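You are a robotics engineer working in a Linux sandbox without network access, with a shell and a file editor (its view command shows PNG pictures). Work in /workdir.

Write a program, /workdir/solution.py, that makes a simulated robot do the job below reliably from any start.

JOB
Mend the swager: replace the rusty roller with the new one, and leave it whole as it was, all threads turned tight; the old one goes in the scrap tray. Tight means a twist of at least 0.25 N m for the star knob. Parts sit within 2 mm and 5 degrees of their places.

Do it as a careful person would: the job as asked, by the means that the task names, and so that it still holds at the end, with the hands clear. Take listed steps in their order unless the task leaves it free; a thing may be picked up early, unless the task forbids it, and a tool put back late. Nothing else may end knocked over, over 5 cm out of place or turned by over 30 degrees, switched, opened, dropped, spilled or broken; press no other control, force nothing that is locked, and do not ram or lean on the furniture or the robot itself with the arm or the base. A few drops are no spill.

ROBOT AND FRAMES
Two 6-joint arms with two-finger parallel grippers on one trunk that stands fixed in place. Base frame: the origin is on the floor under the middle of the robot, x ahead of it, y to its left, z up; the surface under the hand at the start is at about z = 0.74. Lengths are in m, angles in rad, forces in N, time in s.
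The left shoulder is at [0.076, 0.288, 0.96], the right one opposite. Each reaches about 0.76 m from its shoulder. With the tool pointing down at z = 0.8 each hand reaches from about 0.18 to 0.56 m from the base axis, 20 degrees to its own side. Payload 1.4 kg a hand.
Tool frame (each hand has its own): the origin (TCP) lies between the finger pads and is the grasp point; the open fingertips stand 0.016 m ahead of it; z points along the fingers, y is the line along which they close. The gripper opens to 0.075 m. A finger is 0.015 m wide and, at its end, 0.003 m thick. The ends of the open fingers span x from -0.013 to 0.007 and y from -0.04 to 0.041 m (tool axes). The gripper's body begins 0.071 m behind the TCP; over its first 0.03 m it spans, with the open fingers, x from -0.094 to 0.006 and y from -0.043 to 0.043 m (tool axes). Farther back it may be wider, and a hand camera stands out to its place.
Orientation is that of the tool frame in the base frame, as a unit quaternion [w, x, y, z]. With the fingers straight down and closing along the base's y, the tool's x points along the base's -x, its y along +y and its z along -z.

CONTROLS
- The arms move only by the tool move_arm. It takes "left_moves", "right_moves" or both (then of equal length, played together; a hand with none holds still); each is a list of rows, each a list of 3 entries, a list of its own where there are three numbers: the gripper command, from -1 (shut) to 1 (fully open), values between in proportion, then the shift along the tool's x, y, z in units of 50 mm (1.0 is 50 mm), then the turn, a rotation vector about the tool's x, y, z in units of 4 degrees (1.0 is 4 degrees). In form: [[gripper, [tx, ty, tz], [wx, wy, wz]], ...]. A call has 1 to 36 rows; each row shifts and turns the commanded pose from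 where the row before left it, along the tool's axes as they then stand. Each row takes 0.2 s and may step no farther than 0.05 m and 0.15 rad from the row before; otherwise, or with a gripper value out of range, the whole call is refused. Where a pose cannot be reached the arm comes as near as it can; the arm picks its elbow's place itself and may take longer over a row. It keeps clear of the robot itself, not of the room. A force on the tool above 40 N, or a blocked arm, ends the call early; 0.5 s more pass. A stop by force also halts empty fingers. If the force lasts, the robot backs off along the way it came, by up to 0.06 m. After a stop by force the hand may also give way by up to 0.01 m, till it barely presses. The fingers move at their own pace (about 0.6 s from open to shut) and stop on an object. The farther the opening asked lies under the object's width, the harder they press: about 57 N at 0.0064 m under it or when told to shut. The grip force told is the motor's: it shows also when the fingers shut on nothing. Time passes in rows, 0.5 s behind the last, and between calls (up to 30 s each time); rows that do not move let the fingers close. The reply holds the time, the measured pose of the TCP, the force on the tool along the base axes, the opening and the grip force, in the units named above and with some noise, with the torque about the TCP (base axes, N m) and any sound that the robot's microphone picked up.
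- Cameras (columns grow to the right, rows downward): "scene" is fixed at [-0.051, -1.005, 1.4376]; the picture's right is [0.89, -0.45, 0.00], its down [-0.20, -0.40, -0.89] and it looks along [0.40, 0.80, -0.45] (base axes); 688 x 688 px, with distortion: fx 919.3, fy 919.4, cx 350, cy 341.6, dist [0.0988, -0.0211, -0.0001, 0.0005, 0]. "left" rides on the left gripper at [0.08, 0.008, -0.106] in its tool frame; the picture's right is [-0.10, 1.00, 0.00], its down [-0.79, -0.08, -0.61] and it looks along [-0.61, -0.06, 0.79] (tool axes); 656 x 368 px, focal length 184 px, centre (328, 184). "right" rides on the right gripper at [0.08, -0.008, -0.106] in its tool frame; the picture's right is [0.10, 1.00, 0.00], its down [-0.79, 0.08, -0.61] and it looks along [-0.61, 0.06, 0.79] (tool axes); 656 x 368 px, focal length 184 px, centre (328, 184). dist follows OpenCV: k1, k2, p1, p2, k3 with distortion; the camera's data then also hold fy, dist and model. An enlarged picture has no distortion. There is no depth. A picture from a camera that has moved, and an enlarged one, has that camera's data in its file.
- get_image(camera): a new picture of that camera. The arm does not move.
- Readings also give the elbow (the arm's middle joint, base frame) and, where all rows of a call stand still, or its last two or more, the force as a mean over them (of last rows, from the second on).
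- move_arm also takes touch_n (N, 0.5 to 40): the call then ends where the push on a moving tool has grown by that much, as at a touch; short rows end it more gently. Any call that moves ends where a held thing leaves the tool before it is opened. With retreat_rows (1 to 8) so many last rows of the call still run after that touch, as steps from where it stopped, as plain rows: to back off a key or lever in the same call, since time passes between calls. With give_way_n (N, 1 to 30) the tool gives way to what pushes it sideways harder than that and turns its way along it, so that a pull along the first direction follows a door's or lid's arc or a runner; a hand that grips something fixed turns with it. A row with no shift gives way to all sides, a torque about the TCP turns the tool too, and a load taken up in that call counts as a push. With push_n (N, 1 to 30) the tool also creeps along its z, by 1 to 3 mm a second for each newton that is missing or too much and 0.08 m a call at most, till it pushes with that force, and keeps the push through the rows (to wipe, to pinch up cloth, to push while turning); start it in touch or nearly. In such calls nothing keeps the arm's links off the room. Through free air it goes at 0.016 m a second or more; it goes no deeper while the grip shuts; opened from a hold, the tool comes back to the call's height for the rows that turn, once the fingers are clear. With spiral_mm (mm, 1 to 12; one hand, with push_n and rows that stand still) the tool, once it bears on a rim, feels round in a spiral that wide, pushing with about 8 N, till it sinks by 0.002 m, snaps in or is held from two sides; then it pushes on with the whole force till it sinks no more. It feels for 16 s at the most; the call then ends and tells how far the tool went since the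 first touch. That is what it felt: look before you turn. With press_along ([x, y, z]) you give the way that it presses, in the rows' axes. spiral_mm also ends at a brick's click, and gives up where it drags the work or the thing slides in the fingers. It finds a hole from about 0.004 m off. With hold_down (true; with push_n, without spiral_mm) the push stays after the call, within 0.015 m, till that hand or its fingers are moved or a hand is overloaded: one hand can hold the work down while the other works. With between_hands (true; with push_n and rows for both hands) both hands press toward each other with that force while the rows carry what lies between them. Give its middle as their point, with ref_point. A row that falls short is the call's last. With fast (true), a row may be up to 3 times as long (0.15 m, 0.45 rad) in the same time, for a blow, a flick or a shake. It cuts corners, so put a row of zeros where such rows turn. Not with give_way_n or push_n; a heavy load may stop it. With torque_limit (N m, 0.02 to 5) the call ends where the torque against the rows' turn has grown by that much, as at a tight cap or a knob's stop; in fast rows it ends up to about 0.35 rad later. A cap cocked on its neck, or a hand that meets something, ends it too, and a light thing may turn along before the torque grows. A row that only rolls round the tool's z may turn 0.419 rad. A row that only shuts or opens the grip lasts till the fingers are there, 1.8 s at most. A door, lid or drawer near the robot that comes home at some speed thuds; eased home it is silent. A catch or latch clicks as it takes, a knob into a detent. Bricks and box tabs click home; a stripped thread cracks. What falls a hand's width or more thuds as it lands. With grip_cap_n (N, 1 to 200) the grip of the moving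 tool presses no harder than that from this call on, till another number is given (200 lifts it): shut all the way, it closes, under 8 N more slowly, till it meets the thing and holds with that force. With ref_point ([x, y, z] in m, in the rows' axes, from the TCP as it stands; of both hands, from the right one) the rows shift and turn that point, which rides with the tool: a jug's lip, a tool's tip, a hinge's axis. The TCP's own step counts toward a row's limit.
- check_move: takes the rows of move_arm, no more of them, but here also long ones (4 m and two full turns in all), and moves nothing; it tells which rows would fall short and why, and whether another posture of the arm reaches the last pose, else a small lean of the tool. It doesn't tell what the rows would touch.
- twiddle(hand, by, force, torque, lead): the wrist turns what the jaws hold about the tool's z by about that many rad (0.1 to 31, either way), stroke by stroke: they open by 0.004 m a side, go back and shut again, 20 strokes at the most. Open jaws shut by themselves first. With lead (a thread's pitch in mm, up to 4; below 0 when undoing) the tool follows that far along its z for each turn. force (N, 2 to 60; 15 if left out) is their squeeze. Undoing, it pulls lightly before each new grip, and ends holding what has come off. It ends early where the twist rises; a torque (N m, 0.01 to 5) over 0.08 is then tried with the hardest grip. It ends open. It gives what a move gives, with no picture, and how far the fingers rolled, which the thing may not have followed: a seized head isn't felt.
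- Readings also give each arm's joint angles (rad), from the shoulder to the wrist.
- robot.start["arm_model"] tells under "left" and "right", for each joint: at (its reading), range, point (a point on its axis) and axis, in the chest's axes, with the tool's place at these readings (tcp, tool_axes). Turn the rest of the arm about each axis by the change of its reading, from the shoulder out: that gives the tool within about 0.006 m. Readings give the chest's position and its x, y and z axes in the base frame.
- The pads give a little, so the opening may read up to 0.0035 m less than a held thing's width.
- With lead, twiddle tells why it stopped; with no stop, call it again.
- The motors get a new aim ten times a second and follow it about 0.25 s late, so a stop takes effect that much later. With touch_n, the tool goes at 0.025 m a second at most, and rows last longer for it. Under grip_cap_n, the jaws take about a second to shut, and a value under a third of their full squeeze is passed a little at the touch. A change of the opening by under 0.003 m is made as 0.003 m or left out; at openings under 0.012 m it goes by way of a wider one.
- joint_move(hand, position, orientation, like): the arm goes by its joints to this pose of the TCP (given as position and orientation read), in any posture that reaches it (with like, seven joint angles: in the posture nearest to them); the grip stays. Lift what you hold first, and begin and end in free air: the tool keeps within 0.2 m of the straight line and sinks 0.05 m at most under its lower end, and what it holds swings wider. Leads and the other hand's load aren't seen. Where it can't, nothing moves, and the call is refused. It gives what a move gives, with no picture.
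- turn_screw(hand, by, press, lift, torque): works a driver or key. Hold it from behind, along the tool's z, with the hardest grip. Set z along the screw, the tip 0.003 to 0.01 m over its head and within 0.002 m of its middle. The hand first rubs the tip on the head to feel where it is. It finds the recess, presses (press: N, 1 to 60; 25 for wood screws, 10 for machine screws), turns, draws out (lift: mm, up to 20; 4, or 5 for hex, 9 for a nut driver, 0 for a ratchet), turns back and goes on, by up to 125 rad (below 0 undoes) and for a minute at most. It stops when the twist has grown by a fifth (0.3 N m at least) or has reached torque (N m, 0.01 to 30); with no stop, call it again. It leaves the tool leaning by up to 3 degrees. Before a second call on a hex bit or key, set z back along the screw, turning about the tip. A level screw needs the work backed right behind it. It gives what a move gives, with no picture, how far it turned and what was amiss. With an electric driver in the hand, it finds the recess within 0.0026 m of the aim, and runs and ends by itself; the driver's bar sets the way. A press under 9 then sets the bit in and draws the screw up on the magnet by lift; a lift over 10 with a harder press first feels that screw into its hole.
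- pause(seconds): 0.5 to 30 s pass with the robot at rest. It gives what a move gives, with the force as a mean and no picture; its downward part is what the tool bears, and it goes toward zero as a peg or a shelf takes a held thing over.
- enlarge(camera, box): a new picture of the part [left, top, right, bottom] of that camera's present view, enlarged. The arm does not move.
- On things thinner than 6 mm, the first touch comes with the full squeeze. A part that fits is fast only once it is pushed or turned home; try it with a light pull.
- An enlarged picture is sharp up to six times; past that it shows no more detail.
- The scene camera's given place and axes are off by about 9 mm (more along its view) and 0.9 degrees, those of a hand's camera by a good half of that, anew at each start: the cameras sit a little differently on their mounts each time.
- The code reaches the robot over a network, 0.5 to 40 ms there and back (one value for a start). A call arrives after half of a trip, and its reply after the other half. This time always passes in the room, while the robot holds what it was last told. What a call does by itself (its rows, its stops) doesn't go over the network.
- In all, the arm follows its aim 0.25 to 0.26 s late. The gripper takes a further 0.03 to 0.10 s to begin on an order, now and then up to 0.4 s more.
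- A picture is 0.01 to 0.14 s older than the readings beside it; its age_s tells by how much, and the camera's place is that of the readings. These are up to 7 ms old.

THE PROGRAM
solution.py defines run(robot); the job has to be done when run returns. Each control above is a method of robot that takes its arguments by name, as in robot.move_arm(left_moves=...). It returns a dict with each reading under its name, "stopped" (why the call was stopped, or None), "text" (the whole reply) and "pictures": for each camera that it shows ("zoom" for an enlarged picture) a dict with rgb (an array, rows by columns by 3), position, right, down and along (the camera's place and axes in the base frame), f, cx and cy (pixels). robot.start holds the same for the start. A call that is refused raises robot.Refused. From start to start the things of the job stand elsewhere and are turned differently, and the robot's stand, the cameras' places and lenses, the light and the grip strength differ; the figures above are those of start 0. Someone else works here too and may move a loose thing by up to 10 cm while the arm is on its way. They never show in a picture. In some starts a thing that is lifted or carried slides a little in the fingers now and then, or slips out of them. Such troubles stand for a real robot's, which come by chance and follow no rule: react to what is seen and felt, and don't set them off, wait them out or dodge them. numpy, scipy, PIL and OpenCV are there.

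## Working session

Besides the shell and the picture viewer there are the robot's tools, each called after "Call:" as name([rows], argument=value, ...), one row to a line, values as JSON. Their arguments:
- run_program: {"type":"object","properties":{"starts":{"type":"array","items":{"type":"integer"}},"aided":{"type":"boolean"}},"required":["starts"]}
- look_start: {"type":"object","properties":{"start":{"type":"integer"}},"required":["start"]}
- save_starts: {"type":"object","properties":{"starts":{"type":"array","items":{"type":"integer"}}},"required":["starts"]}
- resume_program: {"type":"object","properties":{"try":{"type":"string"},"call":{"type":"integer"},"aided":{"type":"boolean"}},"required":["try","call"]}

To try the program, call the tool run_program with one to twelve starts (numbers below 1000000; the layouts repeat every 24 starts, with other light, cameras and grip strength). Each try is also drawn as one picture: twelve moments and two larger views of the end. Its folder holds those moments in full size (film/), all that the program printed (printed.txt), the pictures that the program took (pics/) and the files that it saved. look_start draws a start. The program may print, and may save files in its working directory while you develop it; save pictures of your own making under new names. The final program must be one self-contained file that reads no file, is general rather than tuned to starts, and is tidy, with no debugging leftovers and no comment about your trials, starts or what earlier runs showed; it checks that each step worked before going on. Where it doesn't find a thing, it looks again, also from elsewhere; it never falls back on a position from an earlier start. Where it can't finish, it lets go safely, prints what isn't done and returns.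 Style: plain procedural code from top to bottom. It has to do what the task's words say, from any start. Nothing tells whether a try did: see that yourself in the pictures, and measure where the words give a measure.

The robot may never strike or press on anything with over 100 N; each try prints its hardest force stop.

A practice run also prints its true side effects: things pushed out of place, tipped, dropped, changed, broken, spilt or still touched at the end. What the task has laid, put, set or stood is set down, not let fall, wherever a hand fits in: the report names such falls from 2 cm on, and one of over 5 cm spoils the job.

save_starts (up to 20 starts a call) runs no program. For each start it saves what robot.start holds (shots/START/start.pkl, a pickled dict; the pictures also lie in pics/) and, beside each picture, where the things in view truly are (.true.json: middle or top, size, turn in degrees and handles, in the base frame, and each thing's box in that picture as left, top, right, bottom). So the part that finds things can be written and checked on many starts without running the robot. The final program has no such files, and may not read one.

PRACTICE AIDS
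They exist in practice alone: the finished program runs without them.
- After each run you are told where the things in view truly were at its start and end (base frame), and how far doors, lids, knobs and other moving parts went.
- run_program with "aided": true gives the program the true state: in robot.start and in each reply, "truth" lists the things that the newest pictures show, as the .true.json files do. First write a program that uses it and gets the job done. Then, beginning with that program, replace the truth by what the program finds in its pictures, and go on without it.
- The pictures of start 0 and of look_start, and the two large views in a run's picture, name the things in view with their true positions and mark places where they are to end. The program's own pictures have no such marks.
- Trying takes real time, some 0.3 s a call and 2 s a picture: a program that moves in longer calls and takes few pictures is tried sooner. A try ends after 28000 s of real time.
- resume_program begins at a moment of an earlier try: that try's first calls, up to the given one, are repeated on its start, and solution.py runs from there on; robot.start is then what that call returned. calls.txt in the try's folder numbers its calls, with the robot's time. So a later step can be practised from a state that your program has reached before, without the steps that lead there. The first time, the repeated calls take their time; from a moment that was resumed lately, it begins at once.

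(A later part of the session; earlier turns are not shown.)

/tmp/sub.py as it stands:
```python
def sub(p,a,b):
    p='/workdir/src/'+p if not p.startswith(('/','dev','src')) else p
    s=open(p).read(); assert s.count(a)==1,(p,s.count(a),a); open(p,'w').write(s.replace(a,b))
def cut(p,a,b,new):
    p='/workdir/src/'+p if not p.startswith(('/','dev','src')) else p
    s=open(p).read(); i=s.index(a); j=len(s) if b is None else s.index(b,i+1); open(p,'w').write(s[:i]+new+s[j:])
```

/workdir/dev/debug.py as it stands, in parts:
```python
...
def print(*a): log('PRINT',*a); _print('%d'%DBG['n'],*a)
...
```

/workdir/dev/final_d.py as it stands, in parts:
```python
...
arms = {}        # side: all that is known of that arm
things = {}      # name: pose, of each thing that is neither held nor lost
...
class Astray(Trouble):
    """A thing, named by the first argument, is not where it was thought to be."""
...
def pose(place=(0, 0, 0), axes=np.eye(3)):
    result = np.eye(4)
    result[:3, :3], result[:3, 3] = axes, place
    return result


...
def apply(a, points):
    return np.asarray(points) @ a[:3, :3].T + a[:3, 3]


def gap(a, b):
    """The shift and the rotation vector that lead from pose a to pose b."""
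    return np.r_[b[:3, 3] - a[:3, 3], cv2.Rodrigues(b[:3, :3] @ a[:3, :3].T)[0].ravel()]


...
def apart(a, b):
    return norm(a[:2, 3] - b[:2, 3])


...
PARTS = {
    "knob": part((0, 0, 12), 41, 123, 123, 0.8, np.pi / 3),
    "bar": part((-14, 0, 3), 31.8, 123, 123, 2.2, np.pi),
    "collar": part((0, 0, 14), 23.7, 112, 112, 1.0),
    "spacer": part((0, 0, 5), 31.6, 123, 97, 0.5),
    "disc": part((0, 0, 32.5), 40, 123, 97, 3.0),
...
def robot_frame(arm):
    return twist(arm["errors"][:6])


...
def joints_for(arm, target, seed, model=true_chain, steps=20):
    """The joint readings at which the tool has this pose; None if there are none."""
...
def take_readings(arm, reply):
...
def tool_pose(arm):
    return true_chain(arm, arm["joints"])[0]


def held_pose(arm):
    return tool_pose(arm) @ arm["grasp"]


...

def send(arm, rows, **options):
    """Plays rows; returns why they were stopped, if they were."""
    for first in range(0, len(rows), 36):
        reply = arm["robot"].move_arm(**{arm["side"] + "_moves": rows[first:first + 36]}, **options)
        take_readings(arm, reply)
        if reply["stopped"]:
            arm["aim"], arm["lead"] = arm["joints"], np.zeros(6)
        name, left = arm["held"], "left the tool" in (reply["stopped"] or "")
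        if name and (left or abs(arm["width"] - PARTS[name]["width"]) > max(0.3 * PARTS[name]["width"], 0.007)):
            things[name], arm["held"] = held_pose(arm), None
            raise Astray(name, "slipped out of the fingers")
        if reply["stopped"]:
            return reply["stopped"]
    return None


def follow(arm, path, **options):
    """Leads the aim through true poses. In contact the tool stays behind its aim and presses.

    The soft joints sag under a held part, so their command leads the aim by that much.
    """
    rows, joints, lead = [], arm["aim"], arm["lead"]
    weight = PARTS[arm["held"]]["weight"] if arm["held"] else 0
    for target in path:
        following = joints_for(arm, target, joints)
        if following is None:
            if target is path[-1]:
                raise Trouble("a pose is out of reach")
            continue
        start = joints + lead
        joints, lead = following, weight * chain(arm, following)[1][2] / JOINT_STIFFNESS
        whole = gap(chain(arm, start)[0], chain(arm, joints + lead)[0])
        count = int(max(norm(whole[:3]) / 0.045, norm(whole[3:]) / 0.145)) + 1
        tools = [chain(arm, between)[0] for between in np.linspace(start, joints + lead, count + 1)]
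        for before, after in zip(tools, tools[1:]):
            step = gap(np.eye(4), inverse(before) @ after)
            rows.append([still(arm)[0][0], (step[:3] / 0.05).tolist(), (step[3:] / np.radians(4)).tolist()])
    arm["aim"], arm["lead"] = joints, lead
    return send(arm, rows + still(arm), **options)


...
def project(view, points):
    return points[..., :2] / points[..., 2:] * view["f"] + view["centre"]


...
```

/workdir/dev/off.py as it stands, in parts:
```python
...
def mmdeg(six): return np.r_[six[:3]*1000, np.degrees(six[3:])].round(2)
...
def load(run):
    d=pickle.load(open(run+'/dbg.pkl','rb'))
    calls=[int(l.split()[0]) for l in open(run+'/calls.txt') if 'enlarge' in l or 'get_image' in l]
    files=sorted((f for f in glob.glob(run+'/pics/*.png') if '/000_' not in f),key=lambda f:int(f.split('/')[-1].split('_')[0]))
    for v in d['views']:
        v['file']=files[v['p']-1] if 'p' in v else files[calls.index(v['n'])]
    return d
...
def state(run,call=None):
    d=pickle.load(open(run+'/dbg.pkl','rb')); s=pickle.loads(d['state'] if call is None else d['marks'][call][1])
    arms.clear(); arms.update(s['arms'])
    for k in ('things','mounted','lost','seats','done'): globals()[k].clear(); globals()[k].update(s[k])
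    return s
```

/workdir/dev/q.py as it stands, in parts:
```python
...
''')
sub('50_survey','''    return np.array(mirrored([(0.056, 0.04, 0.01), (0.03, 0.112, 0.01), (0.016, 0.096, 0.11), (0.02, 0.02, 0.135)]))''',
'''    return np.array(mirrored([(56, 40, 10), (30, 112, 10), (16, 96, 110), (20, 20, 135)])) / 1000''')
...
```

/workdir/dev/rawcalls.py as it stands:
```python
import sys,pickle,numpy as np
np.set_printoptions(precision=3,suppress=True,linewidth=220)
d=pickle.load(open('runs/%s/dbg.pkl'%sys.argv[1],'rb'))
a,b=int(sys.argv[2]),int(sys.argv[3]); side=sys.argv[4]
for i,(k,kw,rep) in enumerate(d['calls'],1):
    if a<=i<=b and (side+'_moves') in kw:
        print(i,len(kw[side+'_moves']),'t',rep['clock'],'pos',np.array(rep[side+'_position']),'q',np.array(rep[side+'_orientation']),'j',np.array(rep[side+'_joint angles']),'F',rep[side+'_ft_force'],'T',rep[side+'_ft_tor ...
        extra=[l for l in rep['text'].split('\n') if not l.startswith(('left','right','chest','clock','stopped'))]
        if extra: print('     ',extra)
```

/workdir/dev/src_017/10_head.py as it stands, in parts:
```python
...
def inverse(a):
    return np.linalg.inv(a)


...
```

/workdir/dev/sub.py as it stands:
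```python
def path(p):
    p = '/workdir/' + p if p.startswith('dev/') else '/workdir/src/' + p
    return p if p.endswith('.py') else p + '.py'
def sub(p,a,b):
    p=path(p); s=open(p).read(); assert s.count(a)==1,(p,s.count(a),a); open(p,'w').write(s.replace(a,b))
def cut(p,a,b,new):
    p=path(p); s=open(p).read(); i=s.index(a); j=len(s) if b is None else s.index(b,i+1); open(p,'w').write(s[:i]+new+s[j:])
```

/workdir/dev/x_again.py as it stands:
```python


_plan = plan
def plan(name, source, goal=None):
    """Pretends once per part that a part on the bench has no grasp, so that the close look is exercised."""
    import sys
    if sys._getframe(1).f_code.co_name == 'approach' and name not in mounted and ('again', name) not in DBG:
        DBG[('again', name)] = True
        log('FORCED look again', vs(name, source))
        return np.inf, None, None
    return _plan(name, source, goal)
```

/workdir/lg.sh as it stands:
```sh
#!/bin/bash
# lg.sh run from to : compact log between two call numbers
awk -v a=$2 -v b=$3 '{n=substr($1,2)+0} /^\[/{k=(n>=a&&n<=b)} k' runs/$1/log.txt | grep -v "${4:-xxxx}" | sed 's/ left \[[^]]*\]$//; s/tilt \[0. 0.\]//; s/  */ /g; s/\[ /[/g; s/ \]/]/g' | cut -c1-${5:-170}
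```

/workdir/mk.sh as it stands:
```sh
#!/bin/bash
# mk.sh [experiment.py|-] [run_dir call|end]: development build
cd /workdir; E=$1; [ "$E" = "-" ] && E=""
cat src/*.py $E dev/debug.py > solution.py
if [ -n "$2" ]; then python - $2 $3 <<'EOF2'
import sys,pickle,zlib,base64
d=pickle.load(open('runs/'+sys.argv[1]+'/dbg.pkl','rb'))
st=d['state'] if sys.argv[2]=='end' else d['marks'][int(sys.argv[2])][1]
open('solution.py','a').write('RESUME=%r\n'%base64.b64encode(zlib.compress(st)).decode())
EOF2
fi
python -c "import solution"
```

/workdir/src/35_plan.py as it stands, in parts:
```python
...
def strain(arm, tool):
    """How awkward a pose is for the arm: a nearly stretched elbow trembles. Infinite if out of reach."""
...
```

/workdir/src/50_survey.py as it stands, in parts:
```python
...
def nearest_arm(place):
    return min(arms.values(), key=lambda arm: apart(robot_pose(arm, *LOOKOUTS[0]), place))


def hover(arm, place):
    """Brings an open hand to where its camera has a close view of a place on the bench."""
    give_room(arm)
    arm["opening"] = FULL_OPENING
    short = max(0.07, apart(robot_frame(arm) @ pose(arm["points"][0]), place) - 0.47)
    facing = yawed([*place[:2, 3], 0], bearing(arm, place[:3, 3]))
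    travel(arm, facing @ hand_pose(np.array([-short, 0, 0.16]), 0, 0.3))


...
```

```bash
cd /workdir && cp dev/final_d.py solution.py; ./lg.sh 060_start416 228 285 xxxx 190; echo ======; ./lg.sh 060_start419 276 292 xxxx 190; echo =====; ./lg.sh 060_start419 428 442 xxxx 190; grep -h -A4 FORCED runs/060_*/log.txt | grep "FORCED\|look_at" | sed 's/tilt \[[^]]*\]//; s/  */ /g' | cut -c1-150 | head -60
```

```text
[230 385s] release tip [-6.7 -279.4 10.4] yaw -11.2 tilt 17.0 w 51.2 F [-1.6 0.1 1.9] T [-0.09 0.12 0.]
[233 389s] let go, lag [-0. -0.1 -5.6]
[234 389s] look_at 0.97 0.99 rusty roller [-7.3 -280. 14.4] yaw -11 true [-8, -274, 16, -138, 0] err [0.7 -6. -1.6]
[234 389s] == deliver new roller
[234 389s] FORCED look again new roller [97.9 41. 2.9] yaw 133 true [111, 38, 12, 46, 0] err [-13.1 3. -9.1]
[235 392s] went right sag [-2.5 1.6 6.1]
[236 392s] sight right 0.86/259 innov [-0.8 1.6 0.9 -0.1 -0.1 -0.1] rest [-0.3 0.4 0.2]
[237 392s] look_at 0.94 0.94 new roller [111.5 38.7 11.5] yaw 133 true [111, 38, 12, 46, 0] err [0.5 0.7 -0.5]
[238 396s] went right sag [4.1 -2.1 -2.]
[239 402s] went left sag [-3.2 0.8 5.6]
[241 402s] look_at 0.97 0.97 new roller [100.8 -13.6 10.3] yaw 115 true [102, -14, 12, 47, 0] err [-1.2 0.4 -1.7]
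[241 402s] REVIEW changed
[242 407s] went left sag [3.4 0.5 -3.9]
[243 412s] went right sag [-3.5 -1.3 6.2]
[245 412s] look_at 0.93 0.94 new roller [102.8 -13.3 12.] yaw 115 true [102, -14, 12, 47, 0] err [0.8 0.7 0.]
[251 418s] approached right tip [103.2 -12.5 7.8] yaw 9.9 tilt 23.0 w 67.9 F [-0.4 -0.5 0.2] T [0. -0.01 0.02]
[252 419s] gripped new roller tip [103.2 -12.9 7.8] yaw 9.7 tilt 23.1 w 51.2 F [0.7 0.3 0.5] T [-0.04 0.09 0.01]
[254 421s] held 0.94 moved [-0.3 0.5 -0.3] new roller [102.3 -13.3 37.4] tilt [-0. 0.2] yaw 10 true [101, -13, 37, 47, 0] err [1.3 -0.3 0.4]
[254 421s] lifted, sag [-0. -0.5 -1.1] F [-0.2 0.6 -4.3]
[255 423s] carried right sag [-2.4 1.9 4.1]
[255 423s] == line up new roller
[256 423s] held 0.87 moved [0. -0. 0.1] new roller [-2.4 79.9 142.] tilt [-0.4 0.3] yaw 15 true [-3, 80, 140, 52, 1] err [0.6 -0.1 2.]
[257 423s] sight right 0.86/264 innov [-0.7 0.4 -1.8 -0.3 0. 0.1] rest [-0.1 0.6 -0.6]
[262 427s] sight right 0.87/266 innov [-1. 1.6 -0.2 -0.3 -0.1 0.] rest [-0.2 0.7 -0.4]
[262 427s] lined new roller [-0.2 78.4 129.4] tilt [-0. -0.3] yaw 15 true [0, 79, 129, 52, 1] err [-0.2 -0.6 0.4]
[273 438s] sight right 0.79/246 innov [-0.2 -0.1 -0.4 -0.3 -0.4 0.2] rest [-0.1 0.1 -0.6]
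[273 438s] slid True lag [0.4 0.4 4.9] new roller [0.1 78.5 52.9] tilt [0.1 -0.6] yaw 15 true [0, 78, 52, 52, 1] err [0.1 0.5 0.9]
[273 438s] release tip [0.9 78.6 48.2] yaw 15.0 tilt 23.0 w 51.2 F [-2.7 -1.2 -1.6] T [0.04 0.01 0.]
[276 442s] let go, lag [0.3 0.4 -8.2]
[276 442s] == deliver disc
[276 442s] FORCED look again disc [-139.4 -144.1 24.9] yaw -73 true [-140, -139, 21, -118, 0] err [0.6 -5.1 3.9]
[277 445s] PRINT A step failed: the right hand met something on its way.
[279 448s] == deliver disc
[280 451s] went right sag [0.6 0.8 1.8]
[281 457s] went left sag [-2. -2. 4.9]
[283 457s] measure disc 0.83 disc [-139.9 -143.3 23.9] tilt [0.7 -0.3] yaw -73 true [-140, -139, 21, -118, 0] err [0.1 -4.3 2.9]
[283 457s] look_at 0.82 0.83 disc [-139.9 -143.5 23.9] yaw -73 true [-140, -139, 21, -118, 0] err [0.1 -4.5 2.9]
======
[279 430s] sight right 0.75/267 innov [0.2 -0.4 -0.1 0. -0.6 0.3] rest [-0.4 -0.2 -0.2]
[279 430s] slid True lag [-0.2 1.4 7.5] new roller [0.2 78.2 52.8] tilt [0.2 0.2] yaw 15 true [0, 78, 52, 24, 0] err [0.2 0.2 0.8]
[279 430s] release tip [0.7 78.1 47.7] yaw 15.1 tilt 29.1 w 51.2 F [0.7 1.3 -0.5] T [-0.08 0.08 -0.02]
[282 435s] let go, lag [-0.1 -1.5 -5.1]
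[282 435s] == deliver disc
[282 435s] FORCED look again disc [-137. 280.5 22.3] yaw -58 true [-138, 278, 21, -110, 0] err [1. 2.5 1.3]
[283 440s] went right sag [-3.8 -0.4 0.9]
[284 442s] PRINT A step failed: the left hand met something on its way.
[284 442s] == deliver disc
[285 445s] went left sag [-2.4 0.8 0.7]
[287 445s] measure disc 0.94 disc [-137.2 280. 21.8] tilt [0. 0.3] yaw -58 true [-138, 278, 21, -110, 0] err [0.8 2. 0.8]
[287 445s] look_at 0.92 0.94 disc [-137.1 280.1 21.8] yaw -58 true [-138, 278, 21, -110, 0] err [0.9 2.1 0.8]
[291 449s] approached left tip [-137.3 279.8 33.9] yaw -58.3 tilt 22.9 w 56.1 F [-0.1 0.4 0.1] T [0. 0.02 0.]
[292 451s] gripped disc tip [-137.5 280. 33.7] yaw -58.3 tilt 22.8 w 38.9 F [-0.3 -0.6 1.3] T [0.09 -0.07 -0.02]
=====
[428 582s] sight left 0.93/277 innov [0.7 -0.1 -0.1 0. 0.1 0.] rest [0.2 0. -0.]
[429 590s] stirred 7.3 lag [4.1 -3.2 -0.2] [-0.9 1. 115.3]
[432 592s] sight left 0.93/258 innov [-0.7 -0.9 0.1 -0. -0. -0.2] rest [-0.2 -0.1 0.]
[432 592s] slid True lag [4.8 -2.8 6.] bar [-0.5 0.5 102.7] tilt [-0.2 -0.] yaw -90 true [0, 0, 103, -90, 0] err [-0.5 0.5 -0.3]
[432 592s] release tip [-0.5 14.5 100.9] yaw -90.2 tilt 22.4 w 31.4 F [-2.1 0.7 0.9] T [-0.07 -0.04 -0.02]
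[435 595s] let go, lag [0.6 -1.4 -7.7]
[435 595s] == deliver knob
[435 595s] FORCED look again knob [-178.6 460.9 16.1] yaw -23 true [-176, 455, 14, -53, 0] err [-2.6 5.9 2.1]
[436 599s] PRINT A step failed: the left hand met something on its way.
[438 603s] == deliver knob
[439 608s] went left sag [-0.2 -2.2 0.1]
[441 608s] look_at 0.97 0.98 knob [-179.3 460.2 14.3] yaw -23 true [-176, 455, 14, -53, 0] err [-3.3 5.2 0.3]
[238 369s] FORCED look again new roller [128. 121.6 11.6] yaw 174 true [125, 123, 12, 51, 0] err [ 3. -1.4 -0.4]
[241 374s] look_at 0.97 0.98 new roller [126.2 123.2 11.4] yaw 174 true [125, 123, 12, 51, 0] err [ 1.2 0.2 -0.6]
[278 408s] FORCED look again disc [-77.7 221.3 21.6] yaw 3 true [-78, 216, 21, -57, 0] err [0.3 5.3 0.6]
[281 411s] look_at 0.97 0.97 disc [-77.4 216.4 21.8] yaw 3 true [-78, 216, 21, -57, 0] err [0.6 0.4 0.8]
[315 440s] FORCED look again spacer [-179.1 282.4 7.6] yaw 64 true [-177, 274, 7, 3, 0] err [-2.1 8.4 0.6]
[318 443s] look_at 1.00 1.00 spacer [-175.6 275.8 6. ] yaw 64 true [-177, 274, 7, 3, 0] err [ 1.4 1.8 -1. ]
[357 481s] FORCED look again collar [ 3.1 299.9 17.2] yaw 13 true [2, 296, 16, -62, 0] err [1.1 3.9 1.2]
[360 484s] look_at 0.93 1.00 collar [ 3.4 296.5 15.7] yaw 13 true [2, 296, 16, -62, 0] err [ 1.4 0.5 -0.3]
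[389 512s] FORCED look again bar [-36.8 363.1 5.8] yaw 23 true [-39, 354, 5, 23, 0] err [2.2 9.1 0.8]
[392 515s] look_at 0.99 1.00 bar [-39.1 354.1 7.1] yaw 23 true [-39, 354, 5, 23, 0] err [-0.1 0.1 2.1]
[419 540s] FORCED look again knob [-200.9 360.8 14.3] yaw -24 true [-203, 359, 14, -113, 0] err [2.1 1.8 0.3]
[422 545s] look_at 0.97 0.97 knob [-199.6 362.2 10.5] yaw -23 true [-203, 359, 14, -113, 0] err [ 3.4 3.2 -3.5]
[234 389s] FORCED look again new roller [97.9 41. 2.9] yaw 133 true [111, 38, 12, 46, 0] err [-13.1 3. -9.1]
[237 392s] look_at 0.94 0.94 new roller [111.5 38.7 11.5] yaw 133 true [111, 38, 12, 46, 0] err [ 0.5 0.7 -0.5]
[276 442s] FORCED look again disc [-139.4 -144.1 24.9] yaw -73 true [-140, -139, 21, -118, 0] err [ 0.6 -5.1 3.9]
[325 500s] FORCED look again spacer [-78.8 380.2 6.2] yaw -57 true [-75, 378, 7, -102, 0] err [-3.8 2.2 -0.8]
[328 504s] look_at 1.00 1.00 spacer [-74.6 379. 6.7] yaw -57 true [-75, 378, 7, -102, 0] err [ 0.4 1. -0.3]
[368 544s] FORCED look again collar [ -0.5 401.6 15.4] yaw 0 true [4, 397, 16, -52, 0] err [-4.5 4.6 -0.6]
[371 548s] look_at 0.93 1.00 collar [ 5.1 397.9 16.3] yaw 0 true [4, 397, 16, -52, 0] err [1.1 0.9 0.3]
[410 585s] FORCED look again bar [-39.9 462.3 5.4] yaw 11 true [-33, 456, 5, 10, 0] err [-6.9 6.3 0.4]
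[413 589s] look_at 0.99 1.00 bar [-33.9 457.4 7. ] yaw 10 true [-33, 456, 5, 10, 0] err [-0.9 1.4 2. ]
[440 614s] FORCED look again knob [-158.2 -361.8 11.7] yaw -95 true [-158, -350, 14, 175, 0] err [ -0.2 -11.8 -2.3]
[444 622s] look_at 0.98 0.98 knob [-156. -352.4 12. ] yaw -95 true [-158, -350, 14, 175, 0] err [ 2. -2.4 -2. ]
[248 399s] FORCED look again new roller [109.7 -54. 4.9] yaw 42 true [122, -46, 12, 59, 0] err [-12.3 -8. -7.1]
[251 403s] look_at 0.96 0.96 new roller [122.7 -45.5 11.2] yaw 42 true [122, -46, 12, 59, 0] err [ 0.7 0.5 -0.8]
[282 435s] FORCED look again disc [-137. 280.5 22.3] yaw -58 true [-138, 278, 21, -110, 0] err [1. 2.5 1.3]
[318 474s] FORCED look again spacer [-61.2 360.9 7.2] yaw 10 true [-62, 355, 7, -39, 0] err [0.8 5.9 0.2]
[321 478s] look_at 1.00 1.00 spacer [-61.9 355.5 6.9] yaw 10 true [-62, 355, 7, -39, 0] err [ 0.1 0.5 -0.1]
[355 507s] FORCED look again collar [ 1.6 378.3 17.9] yaw 12 true [3, 374, 16, -49, 0] err [-1.4 4.3 1.9]
[358 511s] look_at 0.94 1.00 collar [ 2.8 374.9 16.8] yaw 12 true [3, 374, 16, -49, 0] err [-0.2 0.9 0.8]
[401 550s] FORCED look again bar [-40.6 441.8 6.4] yaw 22 true [-38, 433, 5, 22, 0] err [-2.6 8.8 1.4]
[404 554s] look_at 0.99 1.00 bar [-38.7 434.5 6.1] yaw 22 true [-38, 433, 5, 22, 0] err [-0.7 1.5 1.1]
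[435 595s] FORCED look again knob [-178.6 460.9 16.1] yaw -23 true [-176, 455, 14, -53, 0] err [-2.6 5.9 2.1]
[441 608s] look_at 0.97 0.98 knob [-179.3 460.2 14.3] yaw -23 true [-176, 455, 14, -53, 0] err [-3.3 5.2 0.3]
[237 377s] FORCED look again new roller [120.4 -35. -5.6] yaw 46 true [115, -18, 12, 153, 0] err [ 5.4 -17. -17.6]
[240 381s] look_at 0.95 0.95 new roller [115.6 -18. 11.4] yaw 46 true [115, -18, 12, 153, 0] err [ 0.6 0. -0.6]
[273 416s] FORCED look again disc [-77.3 219.9 21.7] yaw 3 true [-77, 217, 21, -64, 0] err [-0.3 2.9 0.7]
[276 419s] look_at 0.97 0.98 disc [-77.1 217.5 21.8] yaw 3 true [-77, 217, 21, -64, 0] err [-0.1 0.5 0.8]
[311 450s] FORCED look again spacer [-176.2 280.4 7.9] yaw 64 true [-175, 274, 7, -3, 0] err [-1.2 6.4 0.9]
[314 454s] look_at 1.00 1.00 spacer [-174.6 275.6 6.4] yaw 64 true [-175, 274, 7, -3, 0] err [ 0.4 1.6 -0.6]
[350 492s] FORCED look again collar [ 3.9 299.9 18. ] yaw 13 true [4, 295, 16, -62, 0] err [-0.1 4.9 2. ]
[353 495s] look_at 0.94 1.00 collar [ 4.1 295.8 16.7] yaw 13 true [4, 295, 16, -62, 0] err [0.1 0.8 0.7]
[391 531s] FORCED look again bar [-39.2 360.4 6.4] yaw 24 true [-41, 351, 5, 23, 0] err [1.8 9.4 1.4]
[394 534s] look_at 0.99 1.00 bar [-41. 351.9 6.8] yaw 23 true [-41, 351, 5, 23, 0] err [-0. 0.9 1.8]
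[428 566s] FORCED look again knob [-201.1 361.6 15.2] yaw 96 true [-197, 351, 14, 6, 0] err [-4.1 10.6 1.2]
[431 571s] look_at 1.00 1.00 knob [-195.2 353.2 11.5] yaw 96 true [-197, 351, 14, 6, 0] err [ 1.8 2.2 -2.5]
```

```bash
cd /workdir/dev && python - <<'EOF'
import off
from off import *
state('/workdir/runs/059_start416',230)
out={}
off.travel=lambda arm,T: out.update(T=T)
off.give_room=lambda arm: None
S=(.48,0)
for a in arms.values(): a['errors']=np.zeros(24); a['errors'][:3]=[-S[0],-S[1],-.74]
for X in np.arange(.72,.18,-.06):
    row=''
    for Y in np.arange(.6,-.601,-.025):
        P=pose([X-S[0],Y-S[1],0]); a=nearest_arm(P); hover(a,P)
        s=strain(a,out['T']); row+='X' if s==np.inf else 'o' if s>1 else '.'
    print('%.2f'%X,row)
EOF
```

```text
0.72 .................................................
0.66 .................................................
0.60 .................................................
0.54 .................................................
0.48 .................................................
0.42 .................................................
0.36 .................................................
0.30 .................................................
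0.24 .................................................
0.18 .................................................
```

```bash
cd /workdir && python dev/rawcalls.py 060_start416 276 280 right; python dev/rawcalls.py 060_start419 282 285 left;  python dev/rawcalls.py 060_start419 435 439 left; cd dev; python - <<'EOF'
import off
from off import *
for run,call,name,n in (('060_start416',276,'disc',277),('060_start419',282,'disc',284),('060_start419',435,'knob',436)):
    state('/workdir/runs/'+run,call); d=pickle.load(open('/workdir/runs/'+run+'/dbg.pkl','rb'))
    out={}; off.travel=lambda arm,T: out.update(T=T); off.give_room=lambda arm: None
    a=nearest_arm(things[name]); start=tool_pose(a); hover(a,things[name])
    q0=a['joints'].copy()
    take_readings(a,d['calls'][n-1][2])
    print(run,a['side'],'miss',mmdeg(gap(tool_pose(a),out['T'])),'start q',q0,'end q',a['joints'],'wanted q',joints_for(a,out['T'],a['joints']), d['calls'][n-1][2]['stopped'])
    print('   ',d['calls'][n-1][2]['text'][:600].replace('\n',' | '))
print(a['range'].T)
EOF
```

```text
276 7 t 442.1 pos [ 0.428 -0.028  0.852] q [ 0.165 -0.09   0.982  0.022] j [0.646 0.658 0.    1.454 0.721 1.707 0.442] F [-0.4, -0.7, -1.1] T [0.02, -0.04, -0.01] 
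277 14 t 445.4 pos [ 0.234 -0.243  0.913] q [ 0.132 -0.063  0.989  0.029] j [ 0.281 -0.422  0.     2.412  0.881  1.571  0.152] F [-0.1, 0.3, 0.6] T [0.0, 0.0, -0.02] 
278 7 t 447.3 pos [ 0.246 -0.228  0.958] q [ 0.14  -0.064  0.988  0.032] j [ 0.337 -0.389  0.     2.215  1.028  1.585  0.206] F [-0.4, -0.1, -0.2] T [0.02, 0.01, 0.06] 
279 1 t 448.0 pos [ 0.246 -0.228  0.958] q [ 0.14  -0.064  0.988  0.032] j [ 0.337 -0.389  0.     2.215  1.028  1.585  0.206] F [0.2, -0.3, -0.6] T [0.0, -0.03, 0.02] 
280 9 t 450.9 pos [ 0.263 -0.382  1.018] q [0.03  0.027 0.999 0.022] j [-0.368 -0.07   0.     1.733  1.438  1.51  -0.312] F [-1.0, 1.2, -0.6] T [-0.04, -0.05, 0.01] 
284 9 t 441.8 pos [0.225 0.301 0.926] q [ 0.107  0.052  0.993 -0.021] j [-0.03  -0.442  0.     2.367  1.005  1.511 -0.127] F [0.7, -0.3, -0.4] T [-0.03, 0.03, 0.0] 
285 11 t 445.0 pos [0.289 0.281 0.818] q [ 0.16   0.482  0.854 -0.116] j [-0.023 -0.005  0.     2.517  0.466  1.206 -1.019] F [-0.3, -0.7, 0.0] T [0.03, -0.01, 0.04] 
435 4 t 595.3 pos [0.434 0.022 0.879] q [ 0.117  0.701  0.685 -0.16 ] j [ 0.585  0.744  0.     1.196  1.033  1.21  -0.979] F [0.3, -0.8, 0.0] T [0.02, -0.01, 0.0] 
436 22 t 599.4 pos [0.241 0.335 0.912] q [ 0.136 -0.109  0.985  0.001] j [-0.216 -0.412  0.     2.41   0.873  1.545  0.007] F [1.3, 0.6, -0.7] T [-0.01, -0.01, 0.0] 
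437 12 t 602.3 pos [0.247 0.254 0.958] q [ 0.141  0.097  0.985 -0.028] j [ 0.22  -0.41   0.     2.225  1.04   1.55   0.026] F [-0.3, 0.8, 0.1] T [0.04, -0.02, 0.02] 
438 1 t 603.0 pos [0.247 0.254 0.958] q [ 0.141  0.097  0.985 -0.028] j [ 0.22  -0.41   0.     2.225  1.04   1.55   0.026] F [-0.4, 1.2, -1.0] T [-0.01, 0.02, -0.01] 
439 19 t 607.5 pos [0.255 0.444 0.804] q [-0.098  0.724 -0.667 -0.145] j [-0.564  0.119  0.     2.452  0.45   1.902  1.068] F [-0.1, 0.2, 1.0] T [-0.04, -0.03, -0.03] 
060_start416 right miss [-15.06 -17.17   1.4   -0.18   1.54   0.12] start q [0.65 0.66 1.45 0.72 1.71 0.44] end q [ 0.28 -0.42  2.41  0.88  1.57  0.15] wanted q [ 0.2  -0.48  2.43  0.94  1.54  0.08] None
    clock: 445.4 | left_position: [0.2605, 0.4059, 1.012] | left_orientation: [0.032, -0.011, 0.999, 0.012] | left_ft_force: [0.7, 0.1, 0.0] | left_ft_torque: [-0.01, 0.04, 0.01] | left_width: 0.0684 | left_grasp_force: 0.1 | left_joint angles: [-0.415, -0.075, 0.0, 1.761, 1.388, 1.567, -0.393] | left_elbow: [0.0601, 0.3001, 1.2231] | right_position: [0.2335, -0.243, 0.9127] | right_orientation: [0.132, -0.063, 0.989, 0.029] | right_ft_force: [-0.1, 0.3, 0.6] | right_ft_torque: [0.0, 0.0, -0.02] | right_width: 0.075 | right_grasp_force: 0.0 | right_joint angles: [0.281, -0.422, 0.0, 2.412, 0.881, 1.571, 0.152] | right_elbow: [-0
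060_start419 left miss [ -4.55 -19.06 -14.15  -0.09  -2.16  -0.93] start q [-0.42 -0.09  1.76  1.42  1.49 -0.44] end q [-0.03 -0.44  2.37  1.01  1.51 -0.13] wanted q [ 0.08 -0.49  2.45  0.93  1.54 -0.04] None
    clock: 441.8 | left_position: [0.2253, 0.3007, 0.9257] | left_orientation: [0.107, 0.052, 0.993, -0.021] | left_ft_force: [0.7, -0.3, -0.4] | left_ft_torque: [-0.03, 0.03, 0.0] | left_width: 0.0749 | left_grasp_force: 0.0 | left_joint angles: [-0.03, -0.442, 0.0, 2.367, 1.005, 1.511, -0.127] | left_elbow: [-0.033, 0.297, 1.199] | left hand out of reach, approached as far as the arm can: row 7 (row 7: the arm would meet the robot's body; short by 0.02 m and 0.035 rad) | right_position: [0.2659, -0.4064, 1.0181] | right_orientation: [0.063, 0.023, 0.998, 0.008] | right_ft_force: [-0.1, 0.3, -0.9] | right_ft_torque: [-0.0
060_start419 left miss [-45.77  74.59   2.3   -0.21   1.65  24.06] start q [ 0.58  0.74  1.2   1.03  1.21 -0.98] end q [-0.22 -0.41  2.41  0.87  1.54  0.01] wanted q [-0.68 -0.43  2.41  0.92  1.54 -0.04] None
    clock: 599.4 | left_position: [0.2407, 0.3349, 0.9116] | left_orientation: [0.136, -0.109, 0.985, 0.001] | left_ft_force: [1.3, 0.6, -0.7] | left_ft_torque: [-0.01, -0.01, 0.0] | left_width: 0.0749 | left_grasp_force: 0.1 | left_joint angles: [-0.216, -0.412, 0.0, 2.41, 0.873, 1.545, 0.007] | left_elbow: [-0.024, 0.282, 1.2019] | left hand out of reach, approached as far as the arm can: row 17 (row 17: the arm would meet the robot's body; short by 0.013 m and 0.07 rad) | right_position: [0.2664, -0.4064, 1.0182] | right_orientation: [0.064, 0.022, 0.998, 0.009] | right_ft_force: [-0.3, -0.1, 1.3] | right_ft_torque: [0.
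[[-2.58 -1.54  0.03 -1.54  0.03 -2.06]
 [ 3.02  2.06  3.05  1.54  3.11  2.06]]
```

```bash
cd /workdir && python - <<'EOF'
import glob,pickle,re
n=0
for f in sorted(glob.glob('runs/*/dbg.pkl')):
    if int(f[5:8])<22: continue
    d=pickle.load(open(f,'rb')); n+=1
    for i,(k,kw,rep) in enumerate(d.get('calls',[]),1):
        for l in rep['text'].split('\n'):
            if 'reach' in l or 'short' in l:
                side=l.split()[0]
                print(f[5:-8],i,len(kw.get(side+'_moves',[])),l[:230],rep.get(side+'_position'), 'KEYS' , [x for x in rep if not x.startswith(('left_','right_'))] if n<0 else '')
print(n,'runs'); 
d=pickle.load(open('runs/060_start419/dbg.pkl','rb')); rep=d['calls'][435][2]; print(list(rep)); print(rep['text'])
EOF
```

```text
060_start400 316 15 left hand out of reach, approached as far as the arm can: row 13 (row 13: the arm would meet the robot's body; short by 0.012 m and 0.017 rad) [0.2438, 0.3515, 0.9237] KEYS 
060_start416 277 14 right hand out of reach, approached as far as the arm can: row 12 (row 12: the arm would meet the robot's body; short by 0.02 m and 0.0 rad) [0.2335, -0.243, 0.9127] KEYS 
060_start419 284 9 left hand out of reach, approached as far as the arm can: row 7 (row 7: the arm would meet the robot's body; short by 0.02 m and 0.035 rad) [0.2253, 0.3007, 0.9257] KEYS 
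060_start419 436 22 left hand out of reach, approached as far as the arm can: row 17 (row 17: the arm would meet the robot's body; short by 0.013 m and 0.07 rad) [0.2407, 0.3349, 0.9116] KEYS 
060_start420 312 15 left hand out of reach, approached as far as the arm can: row 13 (row 13: the arm would meet the robot's body; short by 0.005 m and 0.017 rad) [0.2412, 0.3533, 0.9207] KEYS 
75 runs
['stopped', 'text', 'clock', 'left_position', 'left_orientation', 'left_ft_force', 'left_ft_torque', 'left_width', 'left_grasp_force', 'left_joint angles', 'left_elbow', 'left hand out of reach, approached as far as the arm can', 'right_position', 'right_orientation', 'right_ft_force', 'right_ft_torque', 'right_width', 'right_grasp_force', 'right_joint angles', 'right_elbow', "left joints allow a turn about the tool's z of", 'chest position', 'chest axes']
clock: 599.4
left_position: [0.2407, 0.3349, 0.9116]
left_orientation: [0.136, -0.109, 0.985, 0.001]
left_ft_force: [1.3, 0.6, -0.7]
left_ft_torque: [-0.01, -0.01, 0.0]
left_width: 0.0749
left_grasp_force: 0.1
left_joint angles: [-0.216, -0.412, 0.0, 2.41, 0.873, 1.545, 0.007]
left_elbow: [-0.024, 0.282, 1.2019]
left hand out of reach, approached as far as the arm can: row 17 (row 17: the arm would meet the robot's body; short by 0.013 m and 0.07 rad)
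right_position: [0.2664, -0.4064, 1.0182]
right_orientation: [0.064, 0.022, 0.998, 0.009]
right_ft_force: [-0.3, -0.1, 1.3]
right_ft_torque: [0.01, -0.02, 0.01]
right_width: 0.068
right_grasp_force: 0.1
right_joint angles: [-0.452, -0.087, 0.0, 1.742, 1.379, 1.501, -0.403]
right_elbow: [0.057, -0.2991, 1.2229]
left joints allow a turn about the tool's z of: [2.094, -2.269]
chest position: [0.0, 0.0, 0.96]
chest axes: [[1.0, 0.0, 0.0], [0.0, 1.0, 0.0], [0.0, 0.0, 1.0]]
```

```bash
cd /workdir/dev && python - <<'EOF'
from sub import *
sub('50_survey','''    short = max(0.07, apart(robot_frame(arm) @ pose(arm["points"][0]), place) - 0.47)
''','''    distance = apart(robot_frame(arm) @ pose(arm["points"][0]), place)
    short = distance - np.clip(distance - 0.07, 0.22, 0.47)
''')
cut('30_arm','def send(arm','def follow(','''def send(arm, rows, **options):
    """Plays rows; returns why they were stopped, if they were."""
    for first in range(0, len(rows), 36):
        reply = arm["robot"].move_arm(**{arm["side"] + "_moves": rows[first:first + 36]}, **options)
        take_readings(arm, reply)
        stopped = reply["stopped"] or ("a row fell short" if "out of reach" in reply["text"] else "")
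        if stopped:
            arm["aim"], arm["lead"] = arm["joints"], np.zeros(6)
        name, left = arm["held"], "left the tool" in stopped
        if name and (left or abs(arm["width"] - PARTS[name]["width"]) > max(0.3 * PARTS[name]["width"], 0.007)):
            things[name], arm["held"] = held_pose(arm), None
            raise Astray(name, "slipped out of the fingers")
        if stopped:
            return stopped
    return None


''')
EOF
python - <<'EOF'
import off
from off import *
state('/workdir/runs/059_start416',230)
out={}
off.travel=lambda arm,T: out.update(T=T)
off.give_room=lambda arm: None
S=(.48,0)
for a in arms.values(): a['errors']=np.zeros(24); a['errors'][:3]=[-S[0],-S[1],-.74]
lo=9
for X in np.arange(.72,.18,-.04):
    row=''
    for Y in np.arange(.6,-.601,-.025):
        P=pose([X-S[0],Y-S[1],0.01]); a=nearest_arm(P); hover(a,P); T=out['T']
        q=joints_for(a,T,[0,0,1.8,1,1.57,0]); px=project(a['lens'],apply(inverse(T@a['mount']),P[:3,3]))
        row+='X' if strain(a,T)==np.inf else 'v' if not 15<px[1]<353 else '.'
        if q is not None: lo=min(lo,q[1])
    print('%.2f'%X,row)
print('lowest shoulder pitch',lo)
EOF
cd /workdir && ./mk.sh dev/x_again.py && echo built
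```

```text
0.72 .................................................
0.68 .................................................
0.64 .................................................
0.60 .................................................
0.56 .................................................
0.52 .................................................
0.48 .................................................
0.44 .................................................
0.40 .................................................
0.36 .................................................
0.32 .................................................
0.28 .................................................
0.24 .................................................
0.20 .........vvvvvvv.................vvvvvvv.........
lowest shoulder pitch -0.31235958707166367
built
```

Call:
run_program(starts=[416,419], aided=true)

```text
start 416: the program ran to its end; ended at 884 s after 580 calls; force stops 0; side effects: none; picture: runs/061_start416/film.png
truly, at the start (base frame, m): new roller middle [0.541, -0.062, 0.752], turned 46.0 degrees; black roller middle [0.43, -0.178, 0.792], turned -90.0 degrees; beading disc middle [0.43, -0.1, 0.801], turned -90.0 degrees; ring spacer middle [0.43, -0.1, 0.83], turned -90.0 degrees; bronze collar middle [0.43, -0.022, 0.82], turned -90.0 degrees; bronze collar middle [0.43, -0.178, 0.82], turned -90.0 degrees; bridge bar middle [0.43, -0.1, 0.843], turned -90.0 degrees; star knob middle [0.43, -0.1, 0.862], turned -90.0 degrees; rusty roller middle [0.43, -0.022, 0.792], turned -90.0 degrees; scrap tray top [0.419, -0.374, 0.744], turned -124.0 degrees; scrap tray middle [0.419, -0.374, 0.752], turned -124.0 degrees
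truly, at the end (base frame, m): new roller middle [0.43, -0.022, 0.792], turned 55.0 degrees; black roller middle [0.43, -0.178, 0.792], turned -90.0 degrees; beading disc middle [0.43, -0.1, 0.801], turned -90.0 degrees; ring spacer middle [0.43, -0.1, 0.83], turned -120.0 degrees; bronze collar middle [0.43, -0.022, 0.82], turned -89.0 degrees; bronze collar middle [0.43, -0.178, 0.82], turned -90.0 degrees; bridge bar middle [0.43, -0.101, 0.843], turned -90.0 degrees; star knob middle [0.43, -0.1, 0.862], turned 21.0 degrees; rusty roller middle [0.425, -0.375, 0.756], turned -138.0 degrees; scrap tray top [0.419, -0.374, 0.744], turned -124.0 degrees; scrap tray middle [0.419, -0.374, 0.752], turned -124.0 degrees; purple tea tin middle [0.29, 0.75, 0.773], turned -90.0 degrees; orange tea tin middle [0.375, 0.75, 0.773], turned -90.0 degrees
580 The swager is mended.

start 419: the program ran to its end; ended at 912 s after 589 calls; force stops 0; side effects: none; picture: runs/061_start419/film.png
truly, at the start (base frame, m): new roller middle [0.552, -0.046, 0.752], turned 59.0 degrees; black roller middle [0.43, -0.078, 0.792], turned -90.0 degrees; beading disc middle [0.43, 0.0, 0.801], turned -90.0 degrees; ring spacer middle [0.43, 0.0, 0.83], turned -90.0 degrees; bronze collar middle [0.43, 0.078, 0.82], turned -90.0 degrees; bronze collar middle [0.43, -0.078, 0.82], turned -90.0 degrees; bridge bar middle [0.43, 0.0, 0.843], turned -90.0 degrees; star knob middle [0.43, 0.0, 0.862], turned -90.0 degrees; rusty roller middle [0.43, 0.078, 0.792], turned -90.0 degrees; scrap tray top [0.468, -0.307, 0.744], turned -108.0 degrees; scrap tray middle [0.468, -0.307, 0.752], turned -108.0 degrees
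truly, at the end (base frame, m): new roller middle [0.43, 0.078, 0.792], turned 81.0 degrees; black roller middle [0.43, -0.078, 0.792], turned -90.0 degrees; beading disc middle [0.43, 0.0, 0.801], turned -89.0 degrees; ring spacer middle [0.43, 0.0, 0.83], turned -88.0 degrees; bronze collar middle [0.43, 0.078, 0.82], turned -91.0 degrees; bronze collar middle [0.43, -0.078, 0.82], turned -90.0 degrees; bridge bar middle [0.43, 0.0, 0.843], turned -90.0 degrees; star knob middle [0.43, 0.0, 0.862], turned 21.0 degrees; rusty roller middle [0.477, -0.308, 0.756], turned -160.0 degrees; scrap tray top [0.468, -0.307, 0.744], turned -108.0 degrees; scrap tray middle [0.468, -0.307, 0.752], turned -108.0 degrees
589 The swager is mended.
```

```bash
cd /workdir && grep -c "out of reach" runs/061_*/log.txt; cat src/*.py > solution.py && python -c "import solution; print('ok')" && echo "long lines: $(awk 'length>115' solution.py | wc -l)"; grep -n -i "debug\|DBG\|truth\|pickle\|open(\|trial\|practice" solution.py; cp solution.py dev/final_e.py && rm -rf dev/src_e && cp -r src dev/src_e && md5sum solution.py && wc -l solution.py
```

```text
runs/061_start416/log.txt:0
runs/061_start419/log.txt:0
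ok
long lines: 0
6daa25c4e6fa84d8f8b1d88aa7e86f28  solution.py
1773 solution.py
```

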